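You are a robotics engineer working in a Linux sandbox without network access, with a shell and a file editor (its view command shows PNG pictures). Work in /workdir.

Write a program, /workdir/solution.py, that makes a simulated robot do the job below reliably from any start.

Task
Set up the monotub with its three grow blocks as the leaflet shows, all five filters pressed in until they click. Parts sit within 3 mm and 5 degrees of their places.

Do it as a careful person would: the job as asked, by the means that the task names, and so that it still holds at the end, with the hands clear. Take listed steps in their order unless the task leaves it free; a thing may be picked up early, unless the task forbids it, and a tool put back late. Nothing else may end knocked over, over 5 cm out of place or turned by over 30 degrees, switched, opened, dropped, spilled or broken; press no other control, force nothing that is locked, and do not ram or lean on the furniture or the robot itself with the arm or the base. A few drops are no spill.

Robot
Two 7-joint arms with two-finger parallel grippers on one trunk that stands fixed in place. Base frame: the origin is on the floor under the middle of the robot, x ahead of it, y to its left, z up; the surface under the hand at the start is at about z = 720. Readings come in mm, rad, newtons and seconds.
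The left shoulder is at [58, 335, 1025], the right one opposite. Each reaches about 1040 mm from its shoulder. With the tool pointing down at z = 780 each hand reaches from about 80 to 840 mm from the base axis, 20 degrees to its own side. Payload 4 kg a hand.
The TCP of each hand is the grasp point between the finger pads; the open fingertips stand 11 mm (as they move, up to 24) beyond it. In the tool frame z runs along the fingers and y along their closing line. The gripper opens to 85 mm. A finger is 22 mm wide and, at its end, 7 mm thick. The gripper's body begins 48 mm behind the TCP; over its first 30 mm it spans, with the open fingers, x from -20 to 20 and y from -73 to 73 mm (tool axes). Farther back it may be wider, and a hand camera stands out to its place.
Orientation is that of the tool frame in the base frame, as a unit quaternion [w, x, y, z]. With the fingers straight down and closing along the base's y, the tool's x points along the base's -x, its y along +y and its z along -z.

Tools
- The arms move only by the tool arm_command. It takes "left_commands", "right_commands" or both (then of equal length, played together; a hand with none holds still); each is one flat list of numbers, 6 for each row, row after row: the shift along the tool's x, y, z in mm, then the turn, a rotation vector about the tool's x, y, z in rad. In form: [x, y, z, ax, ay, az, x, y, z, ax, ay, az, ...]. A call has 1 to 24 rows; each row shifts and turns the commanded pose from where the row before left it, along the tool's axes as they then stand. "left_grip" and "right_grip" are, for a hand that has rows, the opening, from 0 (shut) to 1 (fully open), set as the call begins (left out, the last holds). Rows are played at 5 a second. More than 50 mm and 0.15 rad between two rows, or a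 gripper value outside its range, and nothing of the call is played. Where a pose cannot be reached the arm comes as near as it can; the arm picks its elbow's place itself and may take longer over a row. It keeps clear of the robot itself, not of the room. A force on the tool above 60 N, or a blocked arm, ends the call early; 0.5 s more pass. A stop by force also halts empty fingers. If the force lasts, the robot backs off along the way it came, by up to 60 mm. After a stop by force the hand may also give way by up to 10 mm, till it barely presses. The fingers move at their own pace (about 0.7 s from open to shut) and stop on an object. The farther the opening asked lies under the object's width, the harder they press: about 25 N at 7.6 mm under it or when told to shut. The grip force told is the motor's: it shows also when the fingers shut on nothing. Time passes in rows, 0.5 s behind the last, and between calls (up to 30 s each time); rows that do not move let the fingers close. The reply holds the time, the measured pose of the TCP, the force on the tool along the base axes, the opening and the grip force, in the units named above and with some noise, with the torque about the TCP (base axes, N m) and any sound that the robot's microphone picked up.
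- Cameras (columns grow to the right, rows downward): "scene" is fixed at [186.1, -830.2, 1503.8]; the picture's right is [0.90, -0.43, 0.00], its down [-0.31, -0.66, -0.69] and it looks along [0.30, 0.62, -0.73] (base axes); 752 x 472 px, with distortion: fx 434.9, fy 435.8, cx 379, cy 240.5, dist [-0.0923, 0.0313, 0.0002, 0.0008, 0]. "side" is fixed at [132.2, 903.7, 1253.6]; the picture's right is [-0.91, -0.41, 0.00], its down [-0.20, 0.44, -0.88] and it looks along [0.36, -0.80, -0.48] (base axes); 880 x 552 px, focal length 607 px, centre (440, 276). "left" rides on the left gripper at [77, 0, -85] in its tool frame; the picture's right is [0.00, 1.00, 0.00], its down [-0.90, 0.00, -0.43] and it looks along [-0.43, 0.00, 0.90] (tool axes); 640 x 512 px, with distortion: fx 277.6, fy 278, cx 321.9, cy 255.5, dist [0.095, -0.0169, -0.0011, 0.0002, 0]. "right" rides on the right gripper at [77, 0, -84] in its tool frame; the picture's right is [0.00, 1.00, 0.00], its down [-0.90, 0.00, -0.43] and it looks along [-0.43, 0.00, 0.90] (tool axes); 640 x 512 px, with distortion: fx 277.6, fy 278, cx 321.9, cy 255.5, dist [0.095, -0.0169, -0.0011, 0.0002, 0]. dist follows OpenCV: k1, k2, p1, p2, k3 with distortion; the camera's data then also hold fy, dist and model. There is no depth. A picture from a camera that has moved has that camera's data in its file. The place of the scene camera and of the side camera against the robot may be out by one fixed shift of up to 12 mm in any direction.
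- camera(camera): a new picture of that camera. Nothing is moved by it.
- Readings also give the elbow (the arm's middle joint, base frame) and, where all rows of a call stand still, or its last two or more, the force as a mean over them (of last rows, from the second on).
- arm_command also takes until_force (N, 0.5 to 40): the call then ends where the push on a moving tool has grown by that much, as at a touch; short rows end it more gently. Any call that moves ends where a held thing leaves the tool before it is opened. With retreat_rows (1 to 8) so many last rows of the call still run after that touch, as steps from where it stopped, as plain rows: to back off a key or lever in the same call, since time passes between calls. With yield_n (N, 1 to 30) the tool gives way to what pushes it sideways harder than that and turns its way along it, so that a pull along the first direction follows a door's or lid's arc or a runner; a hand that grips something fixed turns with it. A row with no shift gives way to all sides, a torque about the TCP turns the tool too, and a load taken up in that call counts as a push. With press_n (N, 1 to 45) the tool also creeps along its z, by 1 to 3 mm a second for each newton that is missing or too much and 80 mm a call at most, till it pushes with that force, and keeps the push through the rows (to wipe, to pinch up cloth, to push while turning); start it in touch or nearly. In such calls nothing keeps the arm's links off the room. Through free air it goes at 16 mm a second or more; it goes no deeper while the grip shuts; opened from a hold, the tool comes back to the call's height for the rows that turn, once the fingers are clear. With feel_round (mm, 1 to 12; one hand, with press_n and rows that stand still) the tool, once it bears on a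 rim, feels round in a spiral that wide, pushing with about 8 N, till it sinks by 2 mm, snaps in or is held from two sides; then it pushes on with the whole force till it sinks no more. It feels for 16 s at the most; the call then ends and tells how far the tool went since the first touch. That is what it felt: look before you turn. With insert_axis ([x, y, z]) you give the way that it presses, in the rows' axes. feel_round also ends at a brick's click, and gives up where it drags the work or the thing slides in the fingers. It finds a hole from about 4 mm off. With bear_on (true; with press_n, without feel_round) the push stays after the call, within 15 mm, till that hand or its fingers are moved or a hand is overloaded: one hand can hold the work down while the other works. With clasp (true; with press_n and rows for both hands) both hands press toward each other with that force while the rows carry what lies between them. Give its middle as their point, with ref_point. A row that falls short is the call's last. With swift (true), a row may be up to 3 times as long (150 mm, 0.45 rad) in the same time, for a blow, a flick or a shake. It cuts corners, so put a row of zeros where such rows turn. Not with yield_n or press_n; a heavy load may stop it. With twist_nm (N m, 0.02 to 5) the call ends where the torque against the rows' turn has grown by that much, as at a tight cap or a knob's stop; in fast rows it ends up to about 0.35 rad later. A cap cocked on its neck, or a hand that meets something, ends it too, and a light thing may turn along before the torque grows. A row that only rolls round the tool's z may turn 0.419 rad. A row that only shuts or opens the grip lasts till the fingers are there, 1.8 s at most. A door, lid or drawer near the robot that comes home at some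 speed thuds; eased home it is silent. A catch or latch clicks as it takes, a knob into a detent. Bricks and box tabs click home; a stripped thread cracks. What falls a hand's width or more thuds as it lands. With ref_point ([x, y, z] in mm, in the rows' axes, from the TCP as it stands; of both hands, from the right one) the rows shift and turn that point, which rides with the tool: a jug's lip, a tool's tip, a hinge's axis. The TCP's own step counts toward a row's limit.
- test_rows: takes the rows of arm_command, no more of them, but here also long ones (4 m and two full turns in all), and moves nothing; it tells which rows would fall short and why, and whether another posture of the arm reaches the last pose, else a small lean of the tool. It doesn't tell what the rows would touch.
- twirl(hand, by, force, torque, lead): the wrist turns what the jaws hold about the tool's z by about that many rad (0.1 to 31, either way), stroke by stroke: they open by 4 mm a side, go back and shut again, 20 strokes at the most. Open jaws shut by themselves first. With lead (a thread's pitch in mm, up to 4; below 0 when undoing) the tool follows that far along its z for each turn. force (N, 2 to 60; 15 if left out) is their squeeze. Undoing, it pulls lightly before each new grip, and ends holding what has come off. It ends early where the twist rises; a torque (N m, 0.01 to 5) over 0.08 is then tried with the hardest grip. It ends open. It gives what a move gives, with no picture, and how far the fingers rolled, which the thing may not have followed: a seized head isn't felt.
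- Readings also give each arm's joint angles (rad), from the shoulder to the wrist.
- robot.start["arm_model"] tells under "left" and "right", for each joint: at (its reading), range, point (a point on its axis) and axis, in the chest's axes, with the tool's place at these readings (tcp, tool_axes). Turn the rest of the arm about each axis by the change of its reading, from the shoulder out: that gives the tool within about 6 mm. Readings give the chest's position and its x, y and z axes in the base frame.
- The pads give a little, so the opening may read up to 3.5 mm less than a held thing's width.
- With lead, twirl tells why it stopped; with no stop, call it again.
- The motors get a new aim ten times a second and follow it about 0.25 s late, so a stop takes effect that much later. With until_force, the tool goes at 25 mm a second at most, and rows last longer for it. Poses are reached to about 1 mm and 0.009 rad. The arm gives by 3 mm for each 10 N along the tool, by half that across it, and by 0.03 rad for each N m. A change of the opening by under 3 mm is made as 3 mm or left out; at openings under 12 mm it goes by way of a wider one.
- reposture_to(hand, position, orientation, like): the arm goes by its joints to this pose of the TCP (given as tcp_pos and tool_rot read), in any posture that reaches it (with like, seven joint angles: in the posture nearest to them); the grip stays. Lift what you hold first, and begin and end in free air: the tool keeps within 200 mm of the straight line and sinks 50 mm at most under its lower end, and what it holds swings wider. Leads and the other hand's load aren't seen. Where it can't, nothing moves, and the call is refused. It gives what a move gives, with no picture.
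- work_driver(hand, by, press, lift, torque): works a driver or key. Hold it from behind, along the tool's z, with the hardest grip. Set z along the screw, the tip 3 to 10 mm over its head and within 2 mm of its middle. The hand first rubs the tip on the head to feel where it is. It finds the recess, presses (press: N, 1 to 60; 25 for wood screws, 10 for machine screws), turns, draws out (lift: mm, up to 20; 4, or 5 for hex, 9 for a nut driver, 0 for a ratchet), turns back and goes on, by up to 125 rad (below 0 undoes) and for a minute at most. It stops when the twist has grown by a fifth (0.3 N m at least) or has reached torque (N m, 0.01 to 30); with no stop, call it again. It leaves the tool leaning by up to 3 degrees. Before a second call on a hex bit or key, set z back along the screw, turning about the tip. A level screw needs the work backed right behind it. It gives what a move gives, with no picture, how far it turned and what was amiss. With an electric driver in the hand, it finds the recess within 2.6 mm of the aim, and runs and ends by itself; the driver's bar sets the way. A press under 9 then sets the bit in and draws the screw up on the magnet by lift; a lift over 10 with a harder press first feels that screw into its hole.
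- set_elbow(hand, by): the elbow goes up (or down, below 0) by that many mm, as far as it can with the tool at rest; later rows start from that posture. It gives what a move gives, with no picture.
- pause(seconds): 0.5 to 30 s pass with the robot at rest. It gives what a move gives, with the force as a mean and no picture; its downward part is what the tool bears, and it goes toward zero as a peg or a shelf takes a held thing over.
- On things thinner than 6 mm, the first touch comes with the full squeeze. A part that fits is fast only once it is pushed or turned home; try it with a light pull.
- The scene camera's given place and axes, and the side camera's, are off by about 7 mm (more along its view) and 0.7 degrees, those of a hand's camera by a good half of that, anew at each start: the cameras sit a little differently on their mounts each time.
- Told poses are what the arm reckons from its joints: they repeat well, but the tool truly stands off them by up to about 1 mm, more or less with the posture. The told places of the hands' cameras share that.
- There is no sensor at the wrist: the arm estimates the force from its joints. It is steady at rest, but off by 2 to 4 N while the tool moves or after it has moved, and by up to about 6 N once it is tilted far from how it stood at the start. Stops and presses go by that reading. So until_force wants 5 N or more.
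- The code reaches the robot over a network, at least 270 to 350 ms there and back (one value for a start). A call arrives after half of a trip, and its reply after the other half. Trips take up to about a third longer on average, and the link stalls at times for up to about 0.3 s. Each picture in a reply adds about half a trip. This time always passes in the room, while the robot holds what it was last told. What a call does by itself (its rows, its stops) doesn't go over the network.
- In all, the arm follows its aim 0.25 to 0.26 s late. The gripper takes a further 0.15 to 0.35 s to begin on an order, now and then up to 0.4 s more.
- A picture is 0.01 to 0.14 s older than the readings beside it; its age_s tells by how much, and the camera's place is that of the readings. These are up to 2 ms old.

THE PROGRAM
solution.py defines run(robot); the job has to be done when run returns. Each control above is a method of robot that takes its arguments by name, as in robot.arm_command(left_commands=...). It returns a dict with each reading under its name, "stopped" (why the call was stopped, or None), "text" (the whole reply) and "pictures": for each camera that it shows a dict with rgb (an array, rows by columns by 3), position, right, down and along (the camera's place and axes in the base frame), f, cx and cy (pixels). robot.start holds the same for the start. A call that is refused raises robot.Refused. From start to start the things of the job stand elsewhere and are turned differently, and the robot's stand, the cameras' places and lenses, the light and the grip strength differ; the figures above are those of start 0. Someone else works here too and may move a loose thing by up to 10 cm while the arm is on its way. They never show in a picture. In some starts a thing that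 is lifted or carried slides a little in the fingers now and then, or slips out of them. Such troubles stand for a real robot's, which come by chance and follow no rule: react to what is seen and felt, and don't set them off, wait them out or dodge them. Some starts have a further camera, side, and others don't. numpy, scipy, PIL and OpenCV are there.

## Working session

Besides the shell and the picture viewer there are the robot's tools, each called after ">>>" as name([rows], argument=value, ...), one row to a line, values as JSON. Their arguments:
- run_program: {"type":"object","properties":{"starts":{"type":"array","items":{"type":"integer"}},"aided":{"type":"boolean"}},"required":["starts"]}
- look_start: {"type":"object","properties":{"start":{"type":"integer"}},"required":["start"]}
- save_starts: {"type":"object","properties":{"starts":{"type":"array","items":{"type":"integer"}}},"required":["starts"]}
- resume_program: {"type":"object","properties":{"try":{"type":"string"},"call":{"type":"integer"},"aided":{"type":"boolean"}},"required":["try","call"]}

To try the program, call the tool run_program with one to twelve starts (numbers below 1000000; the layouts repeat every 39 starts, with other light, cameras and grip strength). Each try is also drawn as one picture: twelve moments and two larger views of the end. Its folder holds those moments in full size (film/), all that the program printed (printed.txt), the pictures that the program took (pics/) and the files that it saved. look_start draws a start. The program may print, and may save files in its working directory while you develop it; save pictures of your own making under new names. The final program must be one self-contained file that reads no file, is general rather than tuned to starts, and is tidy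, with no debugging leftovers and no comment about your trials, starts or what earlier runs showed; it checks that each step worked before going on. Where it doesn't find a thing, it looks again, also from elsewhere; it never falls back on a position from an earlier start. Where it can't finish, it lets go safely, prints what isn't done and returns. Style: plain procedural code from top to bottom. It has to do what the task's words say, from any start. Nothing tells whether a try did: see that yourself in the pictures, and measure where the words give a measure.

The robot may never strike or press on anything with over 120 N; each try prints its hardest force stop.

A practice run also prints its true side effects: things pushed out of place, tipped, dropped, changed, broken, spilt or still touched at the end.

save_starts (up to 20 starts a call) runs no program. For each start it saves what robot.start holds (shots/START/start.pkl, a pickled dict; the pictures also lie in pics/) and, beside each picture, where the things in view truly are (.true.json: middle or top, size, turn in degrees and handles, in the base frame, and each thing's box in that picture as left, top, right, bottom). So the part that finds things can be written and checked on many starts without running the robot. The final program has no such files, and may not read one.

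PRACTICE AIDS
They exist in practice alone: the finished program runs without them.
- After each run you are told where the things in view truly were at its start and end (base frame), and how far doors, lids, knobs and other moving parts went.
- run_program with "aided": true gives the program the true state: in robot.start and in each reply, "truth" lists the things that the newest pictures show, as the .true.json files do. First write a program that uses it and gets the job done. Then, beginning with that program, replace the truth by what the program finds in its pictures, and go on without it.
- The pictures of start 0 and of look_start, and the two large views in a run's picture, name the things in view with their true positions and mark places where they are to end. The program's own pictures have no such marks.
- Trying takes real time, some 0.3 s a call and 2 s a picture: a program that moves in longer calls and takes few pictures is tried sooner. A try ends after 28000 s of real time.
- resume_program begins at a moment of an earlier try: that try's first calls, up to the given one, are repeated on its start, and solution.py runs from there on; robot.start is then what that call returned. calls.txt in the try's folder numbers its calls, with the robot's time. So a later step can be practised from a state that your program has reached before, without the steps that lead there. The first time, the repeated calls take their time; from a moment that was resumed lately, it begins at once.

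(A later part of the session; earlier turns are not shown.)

```bash
cd /workdir && export OPENBLAS_NUM_THREADS=1 && python3 tmp/judge.py 'runs/021*' 2>&1 | head -150; wc -l src/*.py
```

```text
021_start1 takes 16 rises 3 stops 0 | G0.0 B1.8 B1.5 B0.0 V0.0 V0.0 V1.0 V1.0 L0.0 N0.0 H1.0 F0.0 C0.0
      ['82:SETBACK the grow block slipped out of the fingers', '116:SETBACK the grow block slipped out of the fingers']
021_start2 takes 14 rises 4 stops 0 | G1.4 B0.8 B2.0 B1.9 V1.1 V1.2 V1.1 V1.4 L2.0 N1.2 H0.8 F0.2 C0.2
      ['159:PULL left [-30. -2. 0.]']
021_start10 takes 13 rises 0 stops 0 | G1.0 B0.0 B0.5 B0.5 V0.0 V0.0 V0.0 V0.0 L0.0 N0.0 H0.0 F0.0 C0.0
021_start12 takes 13 rises 0 stops 0 | G2.0 B1.0 B1.9 B0.5 V1.3 V0.4 V1.3 V0.4 L1.0 N0.9 H2.0 F0.1 C0.1
021_start15 takes 14 rises 1 stops 0 | G1.4 B0.0 B0.7 B0.7 V1.2 V0.8 V0.2 V0.9 L1.0 N0.6 H0.5 F0.4 C0.4
      ['0:UNFLIP right [ 2.14 -0.71 1.38 1.67 0.7 1.62 2.36]']
021_start18 takes 14 rises 2 stops 0 | G1.0 B1.0 B1.4 B1.7 V1.6 V1.7 V0.4 V1.5 L0.0 N0.5 H0.7 F1.0 C1.0
      ['0:UNFLIP right [ 2.08 -0.66 1.35 1.6 0.64 1.69 2.44]']
021_start20 takes 13 rises 2 stops 1 | G1.4 B1.0 B0.5 B0.6 V0.6 V0.7 V0.7 V0.6 L1.0 N0.2 H1.4 F0.1 C0.1
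      ['112:PULL left [-30. -1. 0.]', '270:felt (-1.1 5.0 0.4 | 3.5 -1.9 0.3) [-8.3 1.3 -3.8]']
021_start21 takes 15 rises 5 stops 0 | G1.0 B0.0 B0.5 B2.7 V1.0 V1.0 V0.0 V0.0 L0.0 N1.8 H0.9 F1.1 C1.1
021_start28 takes 13 rises 3 stops 2 | G1.0 B1.4 B1.1 B1.4 V1.5 V1.1 V0.8 V1.1 L1.4 N1.4 H0.4 F0.9 C0.9
      ['0:UNFLIP left [ 2.46 -0.79 1.46 1.51 0.79 1.69 2.22]', '149:felt (0.1 0.3 2.5 | -0.5 0.5 0.2) [1.3 1.5 0.5] t:', '200:felt (0.1 0.0 2.4 | -0.4 0.9 0.0) [ 2. 2.2 -0.2] t']
021_start36 takes 18 rises 1 stops 0 | G3.0 B1.0 B3.5!! B2.9 V0.5 V1.4 V0.2 V1.0 L1.0 N1.1 H0.3 F0.9 C0.9
      ['69:SETBACK the fingers missed the grow block', '252:SETBACK something is in the way at the vent', '487:SETBACK the fan slipped out of the fingers']
  230 src/a_base.py
  270 src/b_shapes.py
  293 src/c_vision.py
  152 src/d_track.py
  343 src/e_plan.py
  612 src/f_act.py
 1900 total
```

```bash
cd /workdir && cat src/a_base.py src/b_shapes.py
```

```text
"""Sets up the monotub with two arms, guided by the two hand cameras.

The parts are found by their colours and measured by fitting models of their edges to the pictures.
For each step of the leaflet a grip is planned, the part is taken, measured in the fingers, brought
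to its seat and checked there. After a setback the table is looked over again and the step retried.

Lengths are in mm and angles in degrees. A pose is a 4 x 4 matrix, in the base frame unless said
otherwise. Each part has its own frame in the middle of its underside, with z up as it sits in the
finished kit.
"""
from functools import lru_cache
from itertools import islice, product
from types import SimpleNamespace as Record

import cv2
import numpy as np
from numpy.linalg import inv, norm
from scipy.spatial import ConvexHull
from scipy.spatial.transform import Rotation

TABLE = 720.0
HANDS = ('left', 'right')
OTHER = {'left': 'right', 'right': 'left'}
SIDE = {'left': 1, 'right': -1}
SHOULDER = {hand: np.array([58.0, 335.0 * SIDE[hand], 1025.0]) for hand in HANDS}
UPPER_ARM, FOREARM, WRIST_TO_TCP = 421.0, 314.0, 309.0
NEAREST, FARTHEST = 256.0, 726.0    # shoulder to wrist
OPEN = 85.0
UP = np.array([0.0, 0.0, 1.0])

BOT = Record()    # the robot and its latest readings
KIT = Record()    # what is known of the things on the table


class Setback(Exception):
    """A step did not go as it should."""


def expect(condition, otherwise):
    if not condition:
        note('SETBACK', otherwise)  #D
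        raise Setback(otherwise)


# ---------------------------------------------------------------- poses

def at(x=0.0, y=0.0, z=0.0):
    pose = np.eye(4)
    pose[:3, 3] = x, y, z
    return pose


def turn(vector):
    pose = np.eye(4)
    pose[:3, :3] = cv2.Rodrigues(np.radians(np.array(vector, float)))[0]
    return pose


def rx(angle):
    return turn([angle, 0, 0])


def ry(angle):
    return turn([0, angle, 0])


def rz(angle):
    return turn([0, 0, angle])


def about(point, rotation):
    return at(*point) @ rotation @ at(*-np.array(point))


def shifted(pose, shift):
    return at(*shift) @ pose


def raised(pose, height):
    return at(z=height) @ pose


def carry(pose, points):
    return np.asarray(points, float) @ pose[:3, :3].T + pose[:3, 3]


def unit(vectors):
    return vectors / np.maximum(norm(vectors, axis=-1, keepdims=True), 1e-9)


def angle_of(cosine):
    return np.degrees(np.arccos(np.clip(cosine, -1, 1)))


def apart(a, b):
    """The distance and the angle between two poses."""
    return norm(a[:3, 3] - b[:3, 3]), angle_of((np.trace(a[:3, :3].T @ b[:3, :3]) - 1) / 2)


def heading(vector):
    return np.degrees(np.arctan2(vector[1], vector[0]))


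def tilt_of(pose):
    return angle_of(pose[2, 2])


def halfway(a, b):
    """The mean of two poses that differ by a shift and a turn about their z."""
    change = inv(a) @ b
    return a @ at(*change[:3, 3] / 2) @ rz(heading(change[:3, 0]) / 2)


def pointing(yaw, pitch=0.0, roll=0.0):
    """The tool pointing down. At yaw 0 its camera is on the robot's side; pitch raises the camera."""
    return rz(yaw) @ ry(pitch) @ rx(roll) @ ry(180)


def way_out(tool, slant=0.0):
    """A way up that runs along the finger pads: the steepest one, or one at a slant to that."""
    return turn(slant * tool[:3, 1])[:3, :3] @ unit(UP - tool[:3, 1] * tool[2, 1])


# ---------------------------------------------------------------- moving the arms

def wrist_of(pose):
    return pose[:3, 3] - WRIST_TO_TCP * pose[:3, 2]


def elbow_of(hand, pose):
    """Where the elbow is with the tool at a pose, if it is as high as it can be."""
    line = wrist_of(pose) - SHOULDER[hand]
    along = min((UPPER_ARM ** 2 - FOREARM ** 2 + line @ line) / (2 * norm(line)), UPPER_ARM)
    upward = unit(UP - unit(line) * unit(line)[2])
    return SHOULDER[hand] + along * unit(line) + np.sqrt(UPPER_ARM ** 2 - along ** 2) * upward


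def tool_angles(hand, pose, twist=0.0):
    """Yaw, pitch and roll of the tool, the yaw counted through the range of the last joint."""
    level = (pose @ ry(180))[:3, :3]
    middle = heading(wrist_of(pose) - SHOULDER[hand]) + SIDE[hand] * (180 - twist)
    yaw = middle + (heading(level[:, 0]) - middle + 180) % 360 - 180
    return np.array([yaw, -np.degrees(np.arcsin(level[2, 0])), heading(level[2, :0:-1])])


def within_reach(hand, pose):
    """The pose, drawn in level toward the shoulder if the arm is too short for it."""
    line = wrist_of(pose) - SHOULDER[hand]
    excess = norm(line[:2]) - np.sqrt(max((FARTHEST + 6) ** 2 - line[2] ** 2, 1))
    return at(*(-max(excess, 0) * unit(line[:2]))) @ pose


def path_through(hand, poses, step):
    """Poses a step apart that lead from where the hand is through the given ones."""
    path = [BOT.tool[hand]]
    twist = np.degrees(BOT.reply[hand + '_joint angles'][6])
    place, angles = path[0][:3, 3], tool_angles(hand, path[0], twist)
    for pose in poses:
        shift, swing = pose[:3, 3] - place, tool_angles(hand, pose) - angles
        if apart(pose, path[-1])[1] < 10 and abs(swing[0]) > 180:
            swing[0] -= 360 * np.sign(swing[0])
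        count = int(max(norm(shift) / step, np.abs(swing).sum() / 8)) + 1
        path += [within_reach(hand, at(*(place + share * shift)) @ pointing(*(angles + share * swing)))
                 for share in np.arange(1, count + 1) / count]
        place, angles = pose[:3, 3], angles + swing
    return path


def rows_along(path):
    steps = [inv(a) @ b for a, b in zip(path, path[1:])]
    return [[*step[:3, 3], *Rotation.from_matrix(step[:3, :3]).as_rotvec()] for step in steps]


def keep(reply):
    BOT.reply = reply
    BOT.heard += str(reply.get('heard') or '')
    for hand in HANDS:
        w, x, y, z = reply[hand + '_tool_rot']
        BOT.tool[hand] = at(*reply[hand + '_tcp_pos'])
        BOT.tool[hand][:3, :3] = Rotation.from_quat([x, y, z, w]).as_matrix()


def width_of(hand):
    return BOT.reply[hand + '_grip_width']


def force_on(hand):
    return np.array(BOT.reply[hand + '_contact_force'])


def send(rows, rest, opening=None, **options):
    """Sends rows for each hand named, and then some that stand still. Tells whether they ran to their end."""
    count = max(len(some) for some in rows.values()) + rest
    if opening is not None:
        options.update({hand + '_grip': float(np.clip(opening / OPEN, 0, 1)) for hand in rows})
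    for first in range(0, count, 24):
        for hand, some in rows.items():
            some = (some + [[0.0] * 6] * count)[first:min(first + 24, count)]
            options[hand + '_commands'] = [float(value) for row in some for value in row]
        try:
            keep(BOT.robot.arm_command(**options))
        except BOT.robot.Refused as refusal:
            raise Setback(f'a move was refused: {refusal}')
        if BOT.reply['stopped']:
            note('stopped', BOT.reply['stopped'][:90], {h: (show(BOT.tool[h]), force_on(h)) for h in rows})  #D
            return False
    return True


def move(ways, step=40.0, rest=1, **options):
    """Moves each hand named in ways through its poses. Tells whether the move ran to its end."""
    return send({hand: rows_along(path_through(hand, poses, step)) for hand, poses in ways.items()}, rest, **options)


def nudge(shifts):
    """Shifts the aim of each hand named in shifts, also where it bears on something."""
    send({hand: [[*(shift @ BOT.tool[hand][:3, :3]), 0, 0, 0]] for hand, shift in shifts.items()}, 1)


def set_grip(hand, opening):
    """Opens or shuts a hand where it is. Returns the opening that it comes to."""
    send({hand: []}, 3, opening)
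    return width_of(hand)


def viewpoint(place, yaw, pitch):
    """The tool pose that puts the hand's camera at a place."""
    return at(*place) @ pointing(yaw, pitch) @ at(-77, 0, 85)


# ---------------------------------------------------------------- shapes
# An outline is a set of points with their outward normals. An edge is a set of samples, each a
# point, a tangent and the normals of the two faces that meet there; it shows in a picture where
# just one of the two faces the camera. A solid is convex and given by its bounding planes.

TOP, UNDER, OUTER, INNER, NONE = (0, 1), (0, -1), (1, 0), (-1, 0), (0, 0)    # (outward, up)


def spokes(count, phase=0.0):
    angle = (np.arange(count) + phase) * 2 * np.pi / count
    return np.c_[np.cos(angle), np.sin(angle)]


def spread(half, spacing):
    count = max(int(2 * half / spacing), 1)
    return ((np.arange(count) + 0.5) / count * 2 - 1) * half


def circle(count=40):
    return np.zeros((count, 2)), spokes(count)


def sides(normals, distances, halves, spacing):
    pairs = [(normal * distance + normal[::-1] * [-along, along], normal)
             for normal, distance, half in zip(normals, distances, halves) for along in spread(half, spacing)]
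    return np.array(pairs).swapaxes(0, 1)


def rectangle(x, y, corner, spacing):
    return sides(spokes(4), [x, y] * 2, [y - corner, x - corner] * 2, spacing)


def loop(outline, grow, z, face, other=NONE):
    """The edge that runs along an outline, grown outward, at height z."""
    points, normals = outline
    outward = np.c_[normals, np.zeros(len(points))]
    return np.stack([np.c_[points + grow * normals, np.full(len(points), z)], np.cross(UP, outward),
                     outward * face[0] + UP * face[1], outward * other[0] + UP * other[1]], axis=1)


def flanks(radius, low, high, count=40, corner=(0, 0)):
    """The upright edges of a cylinder, a regular prism or a box with round corners."""
    samples = []
    for before, between, after in zip(spokes(count), spokes(count, 0.5), spokes(count, 1)):
        for z in spread((high - low) / 2, 3 + (high - low) / 12) + (high + low) / 2:
            samples.append([[*(np.sign(between) * corner + radius * between), z], UP, [*before, 0], [*after, 0]])
    return np.array(samples, float)


def profile(outline, corners):
    """The outer edges of a body whose section runs through corners (outward, up), bottom first."""
    way = unit(np.diff(np.array(corners, float), axis=0))
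    faces = way[:, ::-1] * [1, -1]
    return [loop(outline, *corners[k], faces[k - 1], faces[k]) for k in range(1, len(way))
            if faces[k - 1] @ way[k] < 0]


def moved_edges(pose, edges):
    edges = edges @ pose[:3, :3].T
    edges[:, 0] += pose[:3, 3]
    return edges


def moved_solids(pose, solids):
    return np.asarray(solids) @ inv(pose)


def prism(corners, low, high):
    """An upright solid on a convex polygon whose corners run anticlockwise."""
    corners = np.array(corners, float)
    normals = unit(np.roll(corners, -1, axis=0) - corners)[:, ::-1] * [1, -1]
    walls = np.c_[normals, np.zeros(len(corners)), -(normals * corners).sum(axis=1)]
    return np.resize(np.r_[walls, [[0, 0, 1, -high], [0, 0, -1, low]]], (14, 4))


def box(x, y, low, high, middle=(0, 0)):
    return prism(np.array([(x, y), (-x, y), (-x, -y), (x, -y)]) + middle, low, high)


def drum(radius, low, high, middle=(0, 0), count=12):
    return prism(spokes(count, 0.5) * radius / np.cos(np.pi / count) + middle, low, high)


def distances(points, solids):
    """How far each point lies outside the nearest of the solids; below 0 inside one."""
    return (solids[..., :3] @ points.T + solids[..., 3:]).max(axis=1).min(axis=0, initial=1e3)


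def shadows(solids):
    """The solids together with all that lies under them."""
    return np.where(solids[..., 2:3] < -0.02, (0, 0, 0, -1e3), solids)


def screened(points, eye, solids):
    """Which points the solids hide from the eye."""
    at_point = solids[..., :3] @ points.T + solids[..., 3:] + 1.3
    change = (solids[..., :3] @ eye + solids[..., 3] + 1.3)[..., None] - at_point
    share = -at_point / np.where(change == 0, 1e-9, change)
    enters = np.where(change < 0, share, 0).max(axis=1, initial=0)
    leaves = np.where(change >= 0, share, 1).min(axis=1, initial=1)
    return (enters < leaves).any(axis=0)


# ---------------------------------------------------------------- the gripper

def fingertip(opening):
    """How far the fingertips stand beyond the TCP."""
    return 11 + 0.93 * (np.sqrt(57.15 ** 2 - (37.6 - (OPEN - opening) / 2) ** 2) - 43.04)


def gripper_solids(opening):
    """Fingers, links, palm and body in the tool frame; the camera's housing comes last."""
    y, tip, knuckle = opening / 2, fingertip(opening), -84 + 0.28 * (OPEN - opening)
    finger = [(y, tip), (y, tip - 40), (y + 13, tip - 40), (y + 13, tip - 8), (y + 7, tip)]
    links = [(y, tip - 37), (min(y, 6), -80), (69, -95), (69 + y / 10, knuckle), (y + 32, tip - 45), (y + 14, tip - 37)]
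    inner = [(y, tip - 40), (min(y, 6), -80), (22, -90), (y + 13, tip - 47)]
    half = moved_solids(rz(90) @ rx(90), [prism(finger, -11, 11), prism(links, -14, 14), prism(inner, -20, 20)])
    return np.r_[half, moved_solids(rz(180), half),
                 [box(22, 40, -100, -56), drum(44, -WRIST_TO_TCP, -78), box(48, 30, -125, -72, (50, 0))]]


@lru_cache
def gripper_skin(opening):
    """Points all over the surface of the gripper, in the tool frame; they thin out toward the wrist."""
    solids = gripper_solids(opening)
    points = np.mgrid[-48:104:5, -80:81:5, -130:30:5].reshape(3, -1).T.astype(float)
    points = points[np.abs(distances(points, solids) - 1.5) < 3.5]
    for _ in range(3):
        depths = solids[..., :3] @ points.T + solids[..., 3:]
        nearest = depths.max(axis=1).argmin(axis=0)
        depths = depths[nearest, :, np.arange(len(points))]
        points -= solids[nearest, depths.argmax(axis=1), :3] * depths.max(axis=1)[:, None]
    return np.concatenate([points] + [loop(circle(20), 46, z, TOP)[:, 0] for z in range(-340, -130, 12)])


# The bright strips on the sides of the two open finger pads, in the tool frame.
PAD_STRIPS = np.concatenate([moved_edges(at(11, y, -9) @ ry(90), loop(rectangle(17.24, 2.55, 1, 1.5), 0, 0, TOP))
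                             for y in (-46.66, 46.66)])


# ---------------------------------------------------------------- the parts
# Besides its edges and solids a kind of part has patches: the colour, the heights and the plan of
# what a picture shows of it. Its likenesses are the turns that leave it as it is, and its period is
# the least of them about its z. A fit that bears out a greater share of its edges than sure is trusted.

VENTS = [at(0, y, 92) @ rz(yaw) @ at(158, 0, -18.5) for yaw in (0, 180) for y in (-45, 45)]
GAUGE_HOLE, NOZZLE_HOLE, FAN_HOLE = (-88, 42), (-88, -50), (85, 0)


def slab(x, y, middle=(0, 0)):
    return lambda points: (np.abs(points - middle) - (x, y)).max(axis=-1)


def disc(radius, middle=(0, 0)):
    return lambda points: norm(points - middle, axis=-1) - radius


def band(plan, half):
    return lambda points: np.abs(plan(points)) - half


def union(*plans):
    return lambda points: np.min([plan(points) for plan in plans], axis=0)


def kind_of(name, period, edges, solids, patches, sure=0.62, likenesses=None):
    edges = np.concatenate(edges)
    return Record(name=name, period=period, edges=edges, solids=np.array(solids), patches=patches, sure=sure,
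                  likenesses=likenesses or [rz(yaw) for yaw in range(0, 360, period or 15)],
                  radius=norm(edges[:, 0, :2], axis=1).max(), middle=UP * edges[:, 0, 2].max() / 2)


def tub_kind():
    rim = rectangle(145, 100, 12, 8)
    edges = [loop(rim, 0, 129.1, TOP), loop(rim, -2.7, 129, TOP)]
    solids = [box(145, 100, 0, 4)]
    for side in (-1, 1):
        solids += [box(1.5, 100, 0, 130, (143.5 * side, 0)), box(145, 1.5, 0, 130, (0, 98.5 * side))]
    for vent in VENTS:
        axis = vent @ at(-158, 0, 18.5) @ ry(90)
        grommet = [loop(circle(), 18.8, 154, TOP, OUTER), loop(circle(), 18.8, 145.2, UNDER, OUTER),
                   flanks(18.6, 147, 153), loop(circle(), 11.7, 154, TOP, INNER),
                   loop(circle(), 13.1, 142, UNDER, INNER)]
        edges += [moved_edges(axis, edge) for edge in grommet]
        solids.append(moved_solids(axis, drum(19, 145, 154)))
    grommets = union(*[slab(6, 14, (x, y)) for x in (-148, 148) for y in (-45, 45)])
    patches = [('line', [130], band(slab(144, 99), 3.5)), ('dark', [92], grommets), ('grey', [6, 124], slab(145, 100))]
    return kind_of('tub', 180, edges, solids, patches, 0.48)


def grid_kind():
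    edges = profile(rectangle(138.1, 93.1, 3, 7), [(-9, 1.1), (0, 1.1), (0, 5), (-1.2, 7.2), (-9, 7.2)])
    for x in (-82.5, 0, 82.5):
        edges += [moved_edges(at(x), loop(rectangle(34.5, 72.1, 6, 12), grow, 19.1, TOP)) for grow in (0, -2.2)]
    for x in (-41.4, 41.4):
        edges += [moved_edges(at(x), loop(rectangle(3, 25, 2, 5), 0, 38.5, TOP, OUTER))]
    return kind_of('drain grid', 180, edges,
                   [box(137, 92, 0, 8)] + [box(3, 25, 7, 40, (x, 0)) for x in (-41.4, 41.4)],
                   [('dark', [7], slab(137, 92))], 0.53)


def block_kind():
    arc = [(4 * x, 4 * z) for x, z in spokes(20, 0.5)[:5]]
    corners = [(-9, 0)] + [(x, 4 - z) for x, z in arc[::-1]] + [(x, 55.5 + z) for x, z in arc] + [(-9, 59.5)]
    edges = profile(rectangle(23.5, 61, 1, 6), corners) + [flanks(4, 7, 53, 20, (23.5, 61))]
    return kind_of('grow block', 180, edges, [box(27.5, 65, 0, 59.5)], [('cream', [8, 52], slab(27.5, 65))], 0.72)


def lid_kind():
    edges = profile(rectangle(151, 106, 6, 9), [(-9, 0), (0, 0), (0, 14.1), (-9, 14.1)])
    for hole, outer, inner, bore in ((GAUGE_HOLE, 25, 20.9, 20.4), (NOZZLE_HOLE, 16, 11.3, 11)):
        collar = [loop(circle(), outer, 18.8, TOP), loop(circle(), inner, 18.8, TOP, INNER),
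                  loop(circle(), bore, 9.9, UNDER, INNER)]
        edges += [moved_edges(at(*hole), edge) for edge in collar]
    fence = [loop(rectangle(28.6, 28.6, 3, 6), grow, 21.8, TOP, face) for grow, face in ((0, OUTER), (-2, INNER))]
    fence += [loop(circle(), 21.8, 14.1, TOP, INNER), loop(circle(), 21.8, 9.9, UNDER, INNER)]
    edges += [moved_edges(at(*FAN_HOLE), edge) for edge in fence]
    edges.append(loop(rectangle(7.1, 40, 3, 7), 0, 38.5, TOP, OUTER))
    solids = [box(151, 106, 0, 10), box(7, 40, 10, 40)]
    solids += [moved_solids(at(*FAN_HOLE) @ rz(yaw), box(1, 28.6, 10, 22, (27.6, 0))) for yaw in (0, 90, 180, 270)]
    return kind_of('lid', 360, edges, solids, [('blue', [14], slab(151, 106))], 0.55)


def vent_kind():
    head = sides(spokes(8), [18.5] * 8, [6.7] * 8, 3.3)
    edges = profile(head, [(-9, -3.85), (0, -3.85), (0, 14.3), (-9, 14.3)]) + [flanks(20, -3, 13, 8)]
    edges += profile(circle(32), [(0, -15), (9.3, -15), (11.1, -13.2), (11.1, 0)])
    edges += [flanks(11.1, -13, -5), loop(circle(32), 14.5, 14.5, TOP)]
    axis = at(z=18.5) @ ry(90)
    return kind_of('vent filter', 360, [moved_edges(axis, edge) for edge in edges],
                   moved_solids(axis, [drum(18.5, -3.85, 14.3, count=8), drum(10.8, -14.5, 0)]),
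                   [('orange', [13, 24], union(slab(9, 18.5, (5.2, 0)), slab(9, 10, (-6, 0))))],
                   likenesses=[about(axis[:3, 3], rx(roll)) for roll in range(0, 360, 45)])


def nozzle_kind():
    edges = profile(circle(32), [(0, 0), (8.8, 0), (10.3, 1.5), (10.3, 13.4), (14.8, 13.4), (14.8, 28.9), (12.8, 30.9),
                                 (6, 30.9), (6, 44), (0, 44)])
    edges += [flanks(10.3, 3, 12), flanks(14.8, 14, 28), flanks(6, 32, 43), loop(circle(20), 4, 44, TOP)]
    return kind_of('mist nozzle', 0, edges, [drum(10.3, 1, 14), drum(14.8, 13.4, 29), drum(6, 29, 44)],
                   [('green', [15, 27], disc(15))])


def gauge_kind():
    edges = profile(circle(), [(0, 0), (18, 0), (19.5, 1.5), (19.5, 12.3), (25, 12.3), (25, 24), (23, 26), (0, 26)])
    edges += [flanks(19.5, 3, 11), flanks(25, 13, 23), loop(circle(), 19.9, 25.6, TOP)]
    return kind_of('humidity gauge', 0, edges, [drum(19.5, 1, 13), drum(25, 12.3, 25)],
                   [('white', [25], band(disc(22.5), 3)), ('grey', [14, 24], disc(25))])


def fan_kind():
    edges = profile(rectangle(25, 25, 4, 4), [(-9, 0), (0, 0), (0, 24), (-9, 24)])
    edges += [flanks(3, 2, 22, 20, (22, 22)), loop(circle(), 21.8, 24, TOP), loop(circle(24), 8.5, 15.7, TOP, OUTER)]
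    walls = [moved_solids(rz(yaw), box(1.5, 25, 12, 24, (23.5, 0))) for yaw in (0, 90, 180, 270)]
    return kind_of('fan', 90, edges, [box(25, 25, 0, 12)] + walls,
                   [('dark', [4, 22], slab(25, 25)), ('white', [16], disc(8.5))], 0.54)


def cap_kind():
    edges = profile(circle(), [(0, 0), (19.3, 0), (20.3, 1), (20.3, 5), (24.9, 5), (24.9, 17), (24, 18), (0, 18)])
    edges += [flanks(24.9, 6, 16), loop(circle(), 19.9, 18.8, TOP)]
    return kind_of('fan filter', 0, edges, [drum(20.3, 0, 6), drum(24.9, 5, 17.5)],
                   [('yellow', [17], band(disc(22.5), 3)), ('white', [18], disc(20))])


TUB, GRID, BLOCK, LID, VENT = tub_kind(), grid_kind(), block_kind(), lid_kind(), vent_kind()
NOZZLE, GAUGE, FAN, CAP = nozzle_kind(), gauge_kind(), fan_kind(), cap_kind()
PARTS = [TUB, LID, GRID] + [BLOCK] * 3 + [VENT] * 4 + [NOZZLE, GAUGE, FAN, CAP]
```

```bash
cd /workdir && cat src/c_vision.py src/d_track.py
```

```text
# ---------------------------------------------------------------- pictures

MOUNT = np.array([[0, -0.9028, -0.43, 76.85], [1, 0, 0, 0], [0, -0.43, 0.9028, -84.8], [0, 0, 0, 1]])
WOOD = np.array([140.0, 99.0, 80.0])    # the table's colour, which sets the white balance


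def arm_solids(hand):
    """The gripper and the forearm of an arm as it stands."""
    tool, elbow = BOT.tool[hand], np.array(BOT.reply[hand + '_elbow'])
    along = unit(wrist_of(tool) - elbow)
    forearm = at(*elbow) @ rz(heading(along)) @ ry(angle_of(along[2]))
    return np.r_[moved_solids(tool, gripper_solids(width_of(hand))),
                 moved_solids(forearm, [drum(55, -50, FOREARM + 50)])]


def view_of(hand, picture):
    """A hand camera's picture with the pose of the tool and what of the robot may be in the way."""
    axes = np.array([picture['right'], picture['down'], picture['along']]).T
    BOT.tool[hand][:3, :3] = Rotation.from_matrix(axes @ MOUNT[:3, :3].T).as_matrix()
    image = cv2.GaussianBlur(picture['rgb'].astype(np.float32), (0, 0), 0.6)
    some = image[::4, ::4].reshape(-1, 3) + 2
    red, green = np.log(some[:, :2] / some[:, 2:]).T
    wood = (red > 0.3) & (red < 0.85) & (green > 0.15 * red) & (green < 0.55 * red) & (some[:, 0] > 70)
    if wood.mean() > 0.04:
        BOT.gain[hand] = WOOD / np.median(some[wood], axis=0)
    lens = np.array([[picture['f'], 0, picture['cx']], [0, picture['fy'], picture['cy']], [0, 0, 1]])
    own = moved_solids(BOT.tool[hand], gripper_solids(width_of(hand) - 1)[:-1])
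    return Record(hand=hand, tool=BOT.tool[hand].copy(), lens=lens, dist=np.array(picture['dist'], float),
                  image=image * np.float32(BOT.gain[hand]), robot=np.r_[own, arm_solids(OTHER[hand])], masks={})


def look(hand):
    return view_of(hand, BOT.robot.camera(camera=hand)['pictures'][hand])


def camera_of(view):
    return view.tool @ BOT.mount[view.hand]


def project(view, points):
    """The pixels of points; far outside the picture for those that are not before the camera."""
    local = carry(inv(camera_of(view)), points)
    x, y = np.moveaxis(np.clip(local[..., :2] / np.maximum(local[..., 2:], 1e-3), -1.3, 1.3), -1, 0)
    k1, k2, p1, p2, k3 = view.dist
    r = x * x + y * y
    gain = 1 + r * (k1 + r * (k2 + r * k3))
    bent = np.stack([x * gain + 2 * p1 * x * y + p2 * (r + 2 * x * x),
                     y * gain + 2 * p2 * x * y + p1 * (r + 2 * y * y)], axis=-1)
    return bent * view.lens.diagonal()[:2] + view.lens[:2, 2]


def sample(image, pixels, method=cv2.INTER_LINEAR):
    return cv2.remap(image, pixels.astype(np.float32), None, method)


def masks_of(view):
    """Where the picture has each of the kit's colours, thin lines, and a view clear of the robot."""
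    if not view.masks:
        r, g, b = np.moveaxis(view.image + 2, -1, 0)
        red, green = np.log(r / b), np.log(g / b)
        grey = (np.abs(red - 0.05) < 0.3) & (np.abs(green) < 0.25)
        bright = np.log(g)
        slope = np.hypot(cv2.Sobel(bright, -1, 1, 0), cv2.Sobel(bright, -1, 0, 1))
        masks = {'blue': red < -0.35, 'green': g > 1.2 * np.maximum(r, b), 'grey': grey,
                 'orange': (red > 0.88) & (green < 0.6 * red) & (r > 60),
                 'yellow': (green > 0.4) & (green > 0.7 * red) & (r > g),
                 'dark': (g < 85) & (np.abs(red) < 0.28), 'white': grey & (g > 150),
                 'cream': (green > 0.58 * red - 0.05) & (red > -0.08) & (g > 125 - 200 * np.clip(red, 0, 0.3)),
                 'line': np.clip(slope / 0.5, 0, 1)}
        view.masks = {name: mask.astype(np.float32) for name, mask in masks.items()}
        height, width = g.shape
        pixels = np.mgrid[3.5:height:8, 3.5:width:8][::-1].reshape(2, -1).T
        rays = cv2.undistortPoints(pixels[:, None].copy(), view.lens, view.dist)[:, 0]
        camera = camera_of(view)
        hidden = screened(carry(camera, np.c_[rays, np.ones(len(rays))] * 700), camera[:3, 3], view.robot)
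        clear = cv2.erode(np.float32(~hidden).reshape(-1, (width + 4) // 8), np.ones((3, 3)))
        view.masks['clear'] = cv2.resize(clear, (width, height))
    return view.masks


# ---------------------------------------------------------------- fitting edges

def edge_offsets(view, pixels, across, reach):
    """For each pixel how far across its edge the picture's own edge lies, and how strong that is."""
    steps = np.arange(-reach - 1, reach + 1.01, 0.5)
    lines = pixels[:, None] + steps[:, None] * across[:, None]
    along = across[:, None, ::-1] * [1, -1]
    colours = sum(sample(view.image, lines + k * along, cv2.INTER_CUBIC) for k in (-1, 0, 1)) / 3
    slope = norm(colours[:, 2:] - colours[:, :-2], axis=2)
    before, here, after = slope[:, :-2], slope[:, 1:-1], slope[:, 2:]
    peaks = (here > before) * (here >= after) * np.sqrt(here) * np.exp(-(steps[2:-2] / reach) ** 2)
    best = np.arange(len(peaks)), peaks.argmax(axis=1)
    bend = np.minimum(before[best] - 2 * here[best] + after[best], -1e-6)
    found = peaks[best] > 0
    return (steps[2:-2][best[1]] + (before[best] - after[best]) / bend / 4) * found, here[best] * found


def showing(view, edges, solids):
    """Which samples of the edges the view shows."""
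    eye = camera_of(view)[:3, 3]
    sight = eye - edges[:, 0]
    pixels = project(view, edges[:, 0])
    shown = ((edges[:, 2] * sight).sum(axis=1) > 0) != ((edges[:, 3] * sight).sum(axis=1) > 0)
    shown &= ((pixels > 5) & (pixels < np.array(view.image.shape[1::-1]) - 6)).all(axis=1)
    shown[shown] = ~screened(edges[shown, 0], eye, solids)
    return shown


def compare(view, edges, reach):
    """Sets edges against the picture: offsets (pixels), their weights, and how they change per mm."""
    points, tangents = edges[:, 0], edges[:, 1]
    pixels = project(view, points)
    across = unit(project(view, points + 0.1 * tangents) - pixels)[:, ::-1] * [1, -1]
    aside = unit(np.cross(tangents, camera_of(view)[:3, 3] - points))
    slopes = aside * ((project(view, points + 0.1 * aside) - pixels) * across).sum(axis=1, keepdims=True) * 10
    offsets, strengths = edge_offsets(view, pixels, across, reach)
    return offsets, np.clip(strengths / 12, 0, 1) ** 2 / (1 + (offsets / (0.3 * reach)) ** 2), slopes


def levers(points, slopes, pose):
    """How the offsets change with a shift and a turn of the pose along its own axes."""
    turns = np.radians(np.cross(points - pose[:3, 3], slopes))
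    return np.c_[slopes @ pose[:3, :3], turns @ pose[:3, :3]]


def nudged(pose, change):
    return pose @ at(*change[:3]) @ turn(change[3:])


def leeway(frame, pose, play):
    """The stiffness that holds a pose whose play is given along and about the axes of a frame."""
    axes = np.kron(np.eye(2), frame[:3, :3].T @ pose[:3, :3])
    return axes.T @ np.diag(1 / np.square(play)) @ axes


def seen_edges(view, kind, pose, others):
    """The edges of a part at a pose that a view shows, with the solids of other things about."""
    edges = moved_edges(pose, kind.edges)
    own = moved_solids(pose, kind.solids[5:] if kind is TUB else kind.solids)
    return edges[showing(view, edges, np.r_[view.robot, own, others])]


def fit(kind, pose, views, others, stiffness, reaches=(7, 5, 4, 3, 2.5, 2, 2, 1.5)):
    """Moves a pose till the part's edges lie on those of the pictures.

    Returns the pose, the share of its visible edges that the pictures bear out, and their number.
    """
    middle = at(*kind.middle)
    frame, change = pose @ middle, np.zeros(6)
    for turn_no, reach in enumerate(reaches):
        if turn_no % 3 == 0:
            pose = nudged(frame, change) @ inv(middle)
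            shown = [(view, moved_edges(inv(pose @ middle), seen_edges(view, kind, pose, others))) for view in views]
        here, normal, pull, borne = nudged(frame, change), stiffness.copy(), -stiffness @ change, [[]]
        for view, edges in shown:
            if len(edges):
                edges = moved_edges(here, edges)
                offsets, weights, slopes = compare(view, edges, reach)
                lever = levers(edges[:, 0], slopes, here)
                normal += lever.T @ (lever * weights[:, None])
                pull += lever.T @ (weights * offsets)
                borne.append(weights * (1 + (offsets / (0.3 * reach)) ** 2) * (np.abs(offsets) < 0.9))
        change += np.linalg.solve(normal, pull)
    borne = np.concatenate(borne)
    return Record(pose=nudged(frame, change) @ inv(middle), share=borne.sum() / (len(borne) + 4), count=len(borne))


# ---------------------------------------------------------------- searching by colour

def candidates(kind, views, middle, half, level, count):
    """The poses, upright on a level and near a place, where the views best show a part's colours."""
    cell = 4.0 if kind.radius > 100 else 2.0
    size = int(kind.radius / cell) + 6
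    xs, ys = (np.arange(-h - size * cell, h + size * cell, cell) + m for m, h in zip(middle, half))
    plan = np.stack(np.meshgrid(xs, ys, indexing='ij'), axis=-1)
    maps = []
    for colour, heights, _ in kind.patches:
        total = seen = 0
        for view in views:
            masks = masks_of(view)
            pixels = [project(view, np.dstack([plan, np.full(plan.shape[:2], level + z)])) for z in heights]
            clear = np.min([sample(masks['clear'], some) for some in pixels], axis=0)
            total = total + clear * (2 * np.min([sample(masks[colour], some) for some in pixels], axis=0) - 1)
            seen = seen + clear
        maps.append(total / np.maximum(seen + 0.3, 1))
    stencil = np.mgrid[-size:size + 1, -size:size + 1].transpose(1, 2, 0) * cell
    yaws = np.arange(0, max(kind.period, 1), 4 if kind.radius > 100 else 6 if kind.radius > 50 else 15)
    scores = np.zeros((len(yaws), len(xs) - 2 * size, len(ys) - 2 * size), np.float32)
    for score, yaw in zip(scores, yaws):
        for evidence, (_, _, shape) in zip(maps, kind.patches):
            depth = shape(stencil @ rz(yaw)[:2, :2])
            inside, around = depth < -0.5, (depth > 1) & (depth < 4 * cell)
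            inside = inside * np.where(depth > -4 * cell, 1, 0.2)
            weights = np.float32(inside / inside.sum() - around / around.sum())
            score += cv2.filter2D(evidence, -1, weights)[size:-size, size:-size] / (2 * len(maps))
    plan, found = plan[size:-size, size:-size], []
    while len(found) < count and scores.max() > 0.08:
        k, i, j = np.unravel_index(scores.argmax(), scores.shape)
        found.append((at(*plan[i, j], level) @ rz(yaws[k]), scores[k, i, j]))
        scores[:, norm(plan - plan[i, j], axis=-1) < 20 + kind.radius / 5] = 0
    return found


def filling(clouds, view, mask):
    """How well each cloud of points fills a mask: its points lie within, and what is round it does not."""
    pixels, ways = project(view, clouds), spokes(12)
    rim = np.take_along_axis(pixels, (pixels @ ways.T).argmax(axis=1)[..., None], axis=1)
    within = sample(mask, pixels).mean(axis=1) + sample(mask, rim - 3 * ways).mean(axis=1)
    return within / 2 - sample(mask, rim + 4 * ways).mean(axis=1) / 2


def tumbles(kind, views, place):
    """For each side that a part may have fallen on, level or aslant, the pose near a place in which
    it best fills its colours in the views, with a score. A swarm of poses closes in on its best."""
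    random, count, masks = np.random.default_rng(0), 300, []
    points = random.choice(kind.edges[:, 0], 100) - kind.middle
    for view in views:
        mask = np.max([masks_of(view)[colour] for colour, _, _ in kind.patches], axis=0)
        mask = cv2.morphologyEx(mask, cv2.MORPH_CLOSE, np.ones((7, 7)))
        masks.append(cv2.GaussianBlur(np.where(view.masks['clear'] > 0.5, mask, 0.5), (0, 0), 2))
    for slant, side in product((0, 0.25), (ry(0), ry(90), ry(180), ry(270), rx(90), rx(270))):
        turns = Rotation.from_matrix([(rz(yaw) @ side)[:3, :3] for yaw in random.uniform(0, 360, count)])
        places = np.tile(place, (count, 1))
        for scale in np.geomspace(1, 0.05, 12):
            turns = Rotation.from_rotvec(random.normal(size=(count, 3)) * (slant, slant, 0.4) * scale) * turns
            places = places + random.normal(size=(count, 3)) * (8 + kind.radius / 5) * scale
            clouds = points @ turns.as_matrix().swapaxes(1, 2) + places[:, None]
            lift = np.maximum(TABLE - clouds[..., 2].min(axis=1), 0)[:, None] * UP
            scores = np.mean([filling(clouds + lift[:, None], *pair) for pair in zip(views, masks)], axis=0)
            best = np.resize(np.argsort(-scores)[:30], count)
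            turns, places = turns[best], (places + lift)[best]
        yield at(*places[0]) @ turn(turns[0].as_rotvec(degrees=True)) @ at(*-kind.middle), scores.max()


def speckles(pose, views, others):
    """The pattern on the top of a block in the view that faces it best, or None if none shows it."""
    face = carry(pose, np.mgrid[-20:21:2, -58:59:2, 59.5:60].reshape(3, -1).T)
    best, pattern = 0.25, None
    for view in views:
        eye, pixels = camera_of(view)[:3, 3], project(view, face[None])
        shown = sample(masks_of(view)['clear'], pixels)[0] * ~screened(face, eye, others)
        facing = unit(eye - face.mean(axis=0)) @ pose[:3, 2] * shown.mean() ** 3
        if facing > best:
            light = np.log(sample(view.image, pixels).sum(axis=2) + 10).reshape(21, -1)
            spots = cv2.GaussianBlur(light, (0, 0), 1) - cv2.GaussianBlur(light, (0, 0), 5)
            best, pattern = facing, unit(spots.ravel())
    return pattern


# ---------------------------------------------------------------- calibrating the hand cameras

def find_pads(view):
    """Shifts a camera on its mount till the strips of the open fingers are where it shows them."""
    points = PAD_STRIPS[:, 0]
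    inward = np.cross([1, 0, 0], PAD_STRIPS[:, 1]) * 1.3
    shifts = np.mgrid[-15:16:1.5, -15:16:1.5, -15:16:1.5].reshape(3, -1).T
    light = np.log(view.image[..., 1] + 10)
    inside, outside = (sample(light, project(view, carry(view.tool, points + side * inward - shifts[:, None])))
                       for side in (1, -1))
    BOT.mount[view.hand] = at(*shifts[np.clip(inside - outside, -0.2, 0.4).sum(axis=1).argmax()]) @ MOUNT


def calibrate(views, things, reaches):
    """Fits both camera mounts, and the things on the table, to the views and the fingers in them."""
    size, level = 12 + 6 * len(things), np.array([0, 1, 5])
    for reach in reaches:
        normal, pull = np.diag(np.resize([0.05] * 3 + [3.0] * 3, size)), np.zeros(size)
        for view in views:
            mount = 6 * HANDS.index(view.hand) + np.arange(6)
            sets = [(moved_edges(view.tool, PAD_STRIPS), None)]
            sets += [(seen_edges(view, thing.kind, thing.pose, solids_of(things, thing)), k)
                     for k, thing in enumerate(things)]
            for edges, k in sets:
                if len(edges):
                    offsets, weights, slopes = compare(view, edges, reach)
                    lever = np.zeros((len(edges), size))
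                    lever[:, mount] = -levers(edges[:, 0], slopes, camera_of(view))
                    if k is not None:
                        lever[:, 12 + 6 * k + level] = levers(edges[:, 0], slopes, things[k].pose)[:, level]
                    normal += lever.T @ (lever * weights[:, None])
                    pull += lever.T @ (weights * offsets)
        changes = np.linalg.solve(normal, pull).reshape(-1, 6)
        for hand, change in zip(HANDS, changes):
            BOT.mount[hand] = nudged(BOT.mount[hand], change)
        for thing, change in zip(things, changes[2:]):
            thing.pose = nudged(thing.pose, change)


def solids_of(things, *but):
    return np.concatenate([np.zeros((0, 14, 4))] + [moved_solids(thing.pose, thing.kind.solids) for thing in things
                                                    if not any(thing is other for other in but)])


# ---------------------------------------------------------------- keeping track of the things
# A thing has a kind and a pose. It counts as placed once it belongs to the tub and moves with it.
# The play of a fit is given along and about three axes: those of the base, or of the tool for GRIPPED.

WHOLE_TABLE = (620, -40), (400, 820)    # its middle, and how far it reaches from there
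RESTING = [10, 10, 0.01, 0.005, 0.005, 10]
FLOATING = [10, 10, 3, 0.005, 0.005, 10]
PERCHED = [5, 5, 2, 2, 2, 5]
FALLEN = [5, 5, 5, 5, 5, 5]
GRIPPED = [5, 0.5, 5, 1.5, 8, 1.5]


def known(thing):
    return thing.pose[2, 3] > 0


def lose(thing):
    """Puts a thing far under the place where it was last known to be."""
    thing.pose = at(*thing.pose[:2, 3], -2000)


def loose_ones(*kinds):
    """The things that are not yet placed; with kinds, those of them that are known and of these kinds."""
    loose = [thing for thing in KIT.things if not thing.placed]
    return [thing for thing in loose if known(thing) and any(thing.kind is kind for kind in kinds)] if kinds else loose


def company(thing):
    """The things that move as one with a thing."""
    return [other for other in KIT.things if other.placed] if thing.placed else [thing]


def fit_thing(thing, pose, views, play=RESTING):
    others = np.r_[solids_of(KIT.things, *company(thing)),
                   moved_solids(pose @ inv(thing.pose), solids_of(company(thing), thing))]
    return fit(thing.kind, pose, views, others, leeway(at(), pose, play))


def search(thing, views, middle, half):
    """The best fit of a thing that stands upright in an area, away from the others of its kind, or None."""
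    level = thing.pose[2, 3] if thing.placed and thing is not KIT.tub else TABLE
    twins = [carry(other.pose, other.kind.middle) for other in KIT.things
             if other.kind is thing.kind and other is not thing]
    best = None
    for pose, score in candidates(thing.kind, views, middle, half, level, 3 + len(twins)):
        if score < 0.2 or any(norm(carry(pose, thing.kind.middle) - twin) < 30 for twin in twins):
            continue
        step = {VENT.name: 30, LID.name: 180}.get(thing.kind.name, 360)
        for yaw in range(0, 360, step):
            result = fit_thing(thing, pose @ rz(yaw), views)
            result.merit = result.share + score
            if result.merit > (best.merit if best else 0.8) and result.share > 0.35:
                best = result
    note('search', thing.kind.name, best and (show(best.pose), round(best.share, 2), round(best.merit, 2), best.count))  #D
    return best


def likest(kind, pose, other):
    """Of the poses in which a part looks as it does at a pose, the most upright and nearest to another."""
    return min((pose @ like for like in kind.likenesses), key=lambda new: 100 * tilt_of(new) + apart(new, other)[1])


def settle(thing, pose):
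    """Gives a thing a new pose, and takes its company along."""
    change = likest(thing.kind, pose, thing.pose) @ inv(thing.pose)
    for other in company(thing):
        other.pose = change @ other.pose


def trim(thing, view):
    """Corrects the height of a camera on its mount by a big thing under it, whose own height is known."""
    result = fit_thing(thing, thing.pose, [view], FLOATING)
    if result.share > 0.72 and result.count > 150 and view.tool[2, 3] < 1000 and camera_of(view)[2, 2] < -0.72:
        error = np.clip((result.pose - thing.pose)[2, 3], -1.6, 1.6)
        note('trim', view.hand, round(error, 2), round(result.share, 2), result.count)  #D
        BOT.mount[view.hand] = inv(view.tool) @ raised(camera_of(view), -error / 2)


def locate(thing, views):
    """Finds a thing again at or near its place. Returns the share of its edges that bear it out, 0 if too few."""
    result = fit_thing(thing, thing.pose, views)
    if result.share < 0.8:
        starts = [shifted(thing.pose, (*3.5 * side, 0)) for side in spokes(8)]
        result = max([result] + [fit_thing(thing, start, views) for start in starts], key=lambda some: some.share)
    note('locate', thing.kind.name, show(inv(thing.pose) @ result.pose), round(result.share, 2), result.count)  #D
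    if result.share < thing.kind.sure + 0.05 and tilt_of(thing.pose) < 5:
        other = search(thing, views, thing.pose[:2, 3], (130, 130))
        if other and other.share > result.share:
            result = other
    if result.share < 0.4:
        return 0
    settle(thing, result.pose)
    if thing is KIT.top and len(views) == 1:
        trim(thing, views[0])
        settle(thing, fit_thing(thing, thing.pose, views).pose)
    return result.share


def find_in_hand(thing, view):
    """Finds how a held thing sits in the fingers, where it may have slid or swung. Tells whether it did."""
    def attempt(pose, *reaches):
        return fit(thing.kind, pose, [view], solids_of([]), leeway(view.tool, pose, GRIPPED), *reaches)
    result = attempt(view.tool @ inv(thing.grip))
    if result.share < thing.kind.sure + 0.03:
        slides = [at(x, 0, z) @ about((0, 0, 10), ry(angle))
                  for x, z, angle in product((-6, 0, 6), (0, 6, 12), range(-40, 41, 8))]
        rough = [attempt(view.tool @ slide @ inv(thing.grip), (5, 3, 2)) for slide in slides]
        rough.sort(key=lambda some: -some.share)
        result = max([result] + [attempt(some.pose) for some in rough[:5]], key=lambda some: some.share)
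    note('in hand', thing.kind.name, show(inv(view.tool) @ result.pose @ thing.grip), round(result.share, 2), result.count)  #D
    if result.share < thing.kind.sure - 0.15:
        return False
    thing.pose, thing.grip = result.pose, inv(result.pose) @ view.tool
    return True


def sightings(thing, views):
    """The likeliest places for the middle of a lost thing, which may lie at any height."""
    others, found, places = solids_of(KIT.things, thing), [], []
    for level in range(0, 140, 33):
        for pose, score in candidates(thing.kind, views, *WHOLE_TABLE, TABLE + level, 15):
            score -= norm((pose - thing.pose)[:2, 3]) / 1200 + level / 2000
            found.append((score, carry(pose, thing.kind.middle)))
    for _, place in sorted(found, key=lambda some: -some[0]):
        if distances(place[None], others)[0] > 0 and all(norm((place - other)[:2]) > 45 for other in places):
            places.append(place)
    note('sightings', [(round(float(a), 2), b.round()) for a, b in sorted(found, key=lambda some: -some[0])[:6]], np.round(places[:3]).tolist())  #D
    return places[:3]


def fit_fallen(thing, views, place):
    """The best fit, in any attitude, of a thing near a place. A block's top is told by its speckles."""
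    others, fits = solids_of(KIT.things, thing), []
    for pose, score in tumbles(thing.kind, views, place):
        result = fit_thing(thing, pose, views, FALLEN)
        result.merit = result.share + score / 2
        if distances(carry(result.pose, thing.kind.middle[None]), others)[0] > 0:
            fits.append(result)
        note('tumble', show(result.pose), round(result.share, 2), round(float(score), 2))  #D
    best = max(fits, key=lambda result: result.merit, default=None)
    if best and thing.kind is BLOCK:
        fits = [fit_thing(thing, best.pose @ about(BLOCK.middle, ry(roll) @ rz(yaw)), views, FALLEN)
                for roll, yaw in product(range(0, 360, 90), (0, 180))]
        for result in fits:
            pattern = speckles(result.pose, views, others)
            match = 0.35 if pattern is None else max([0] + [pattern @ other for other in KIT.speckles])
            result.merit = result.share + match / 2
            note('speckles', show(result.pose), round(result.share, 2), pattern is not None and (np.array(KIT.speckles) @ pattern).round(2))  #D
        best = max(fits, key=lambda result: result.merit - tilt_of(result.pose) / 1e4)
    return best
```

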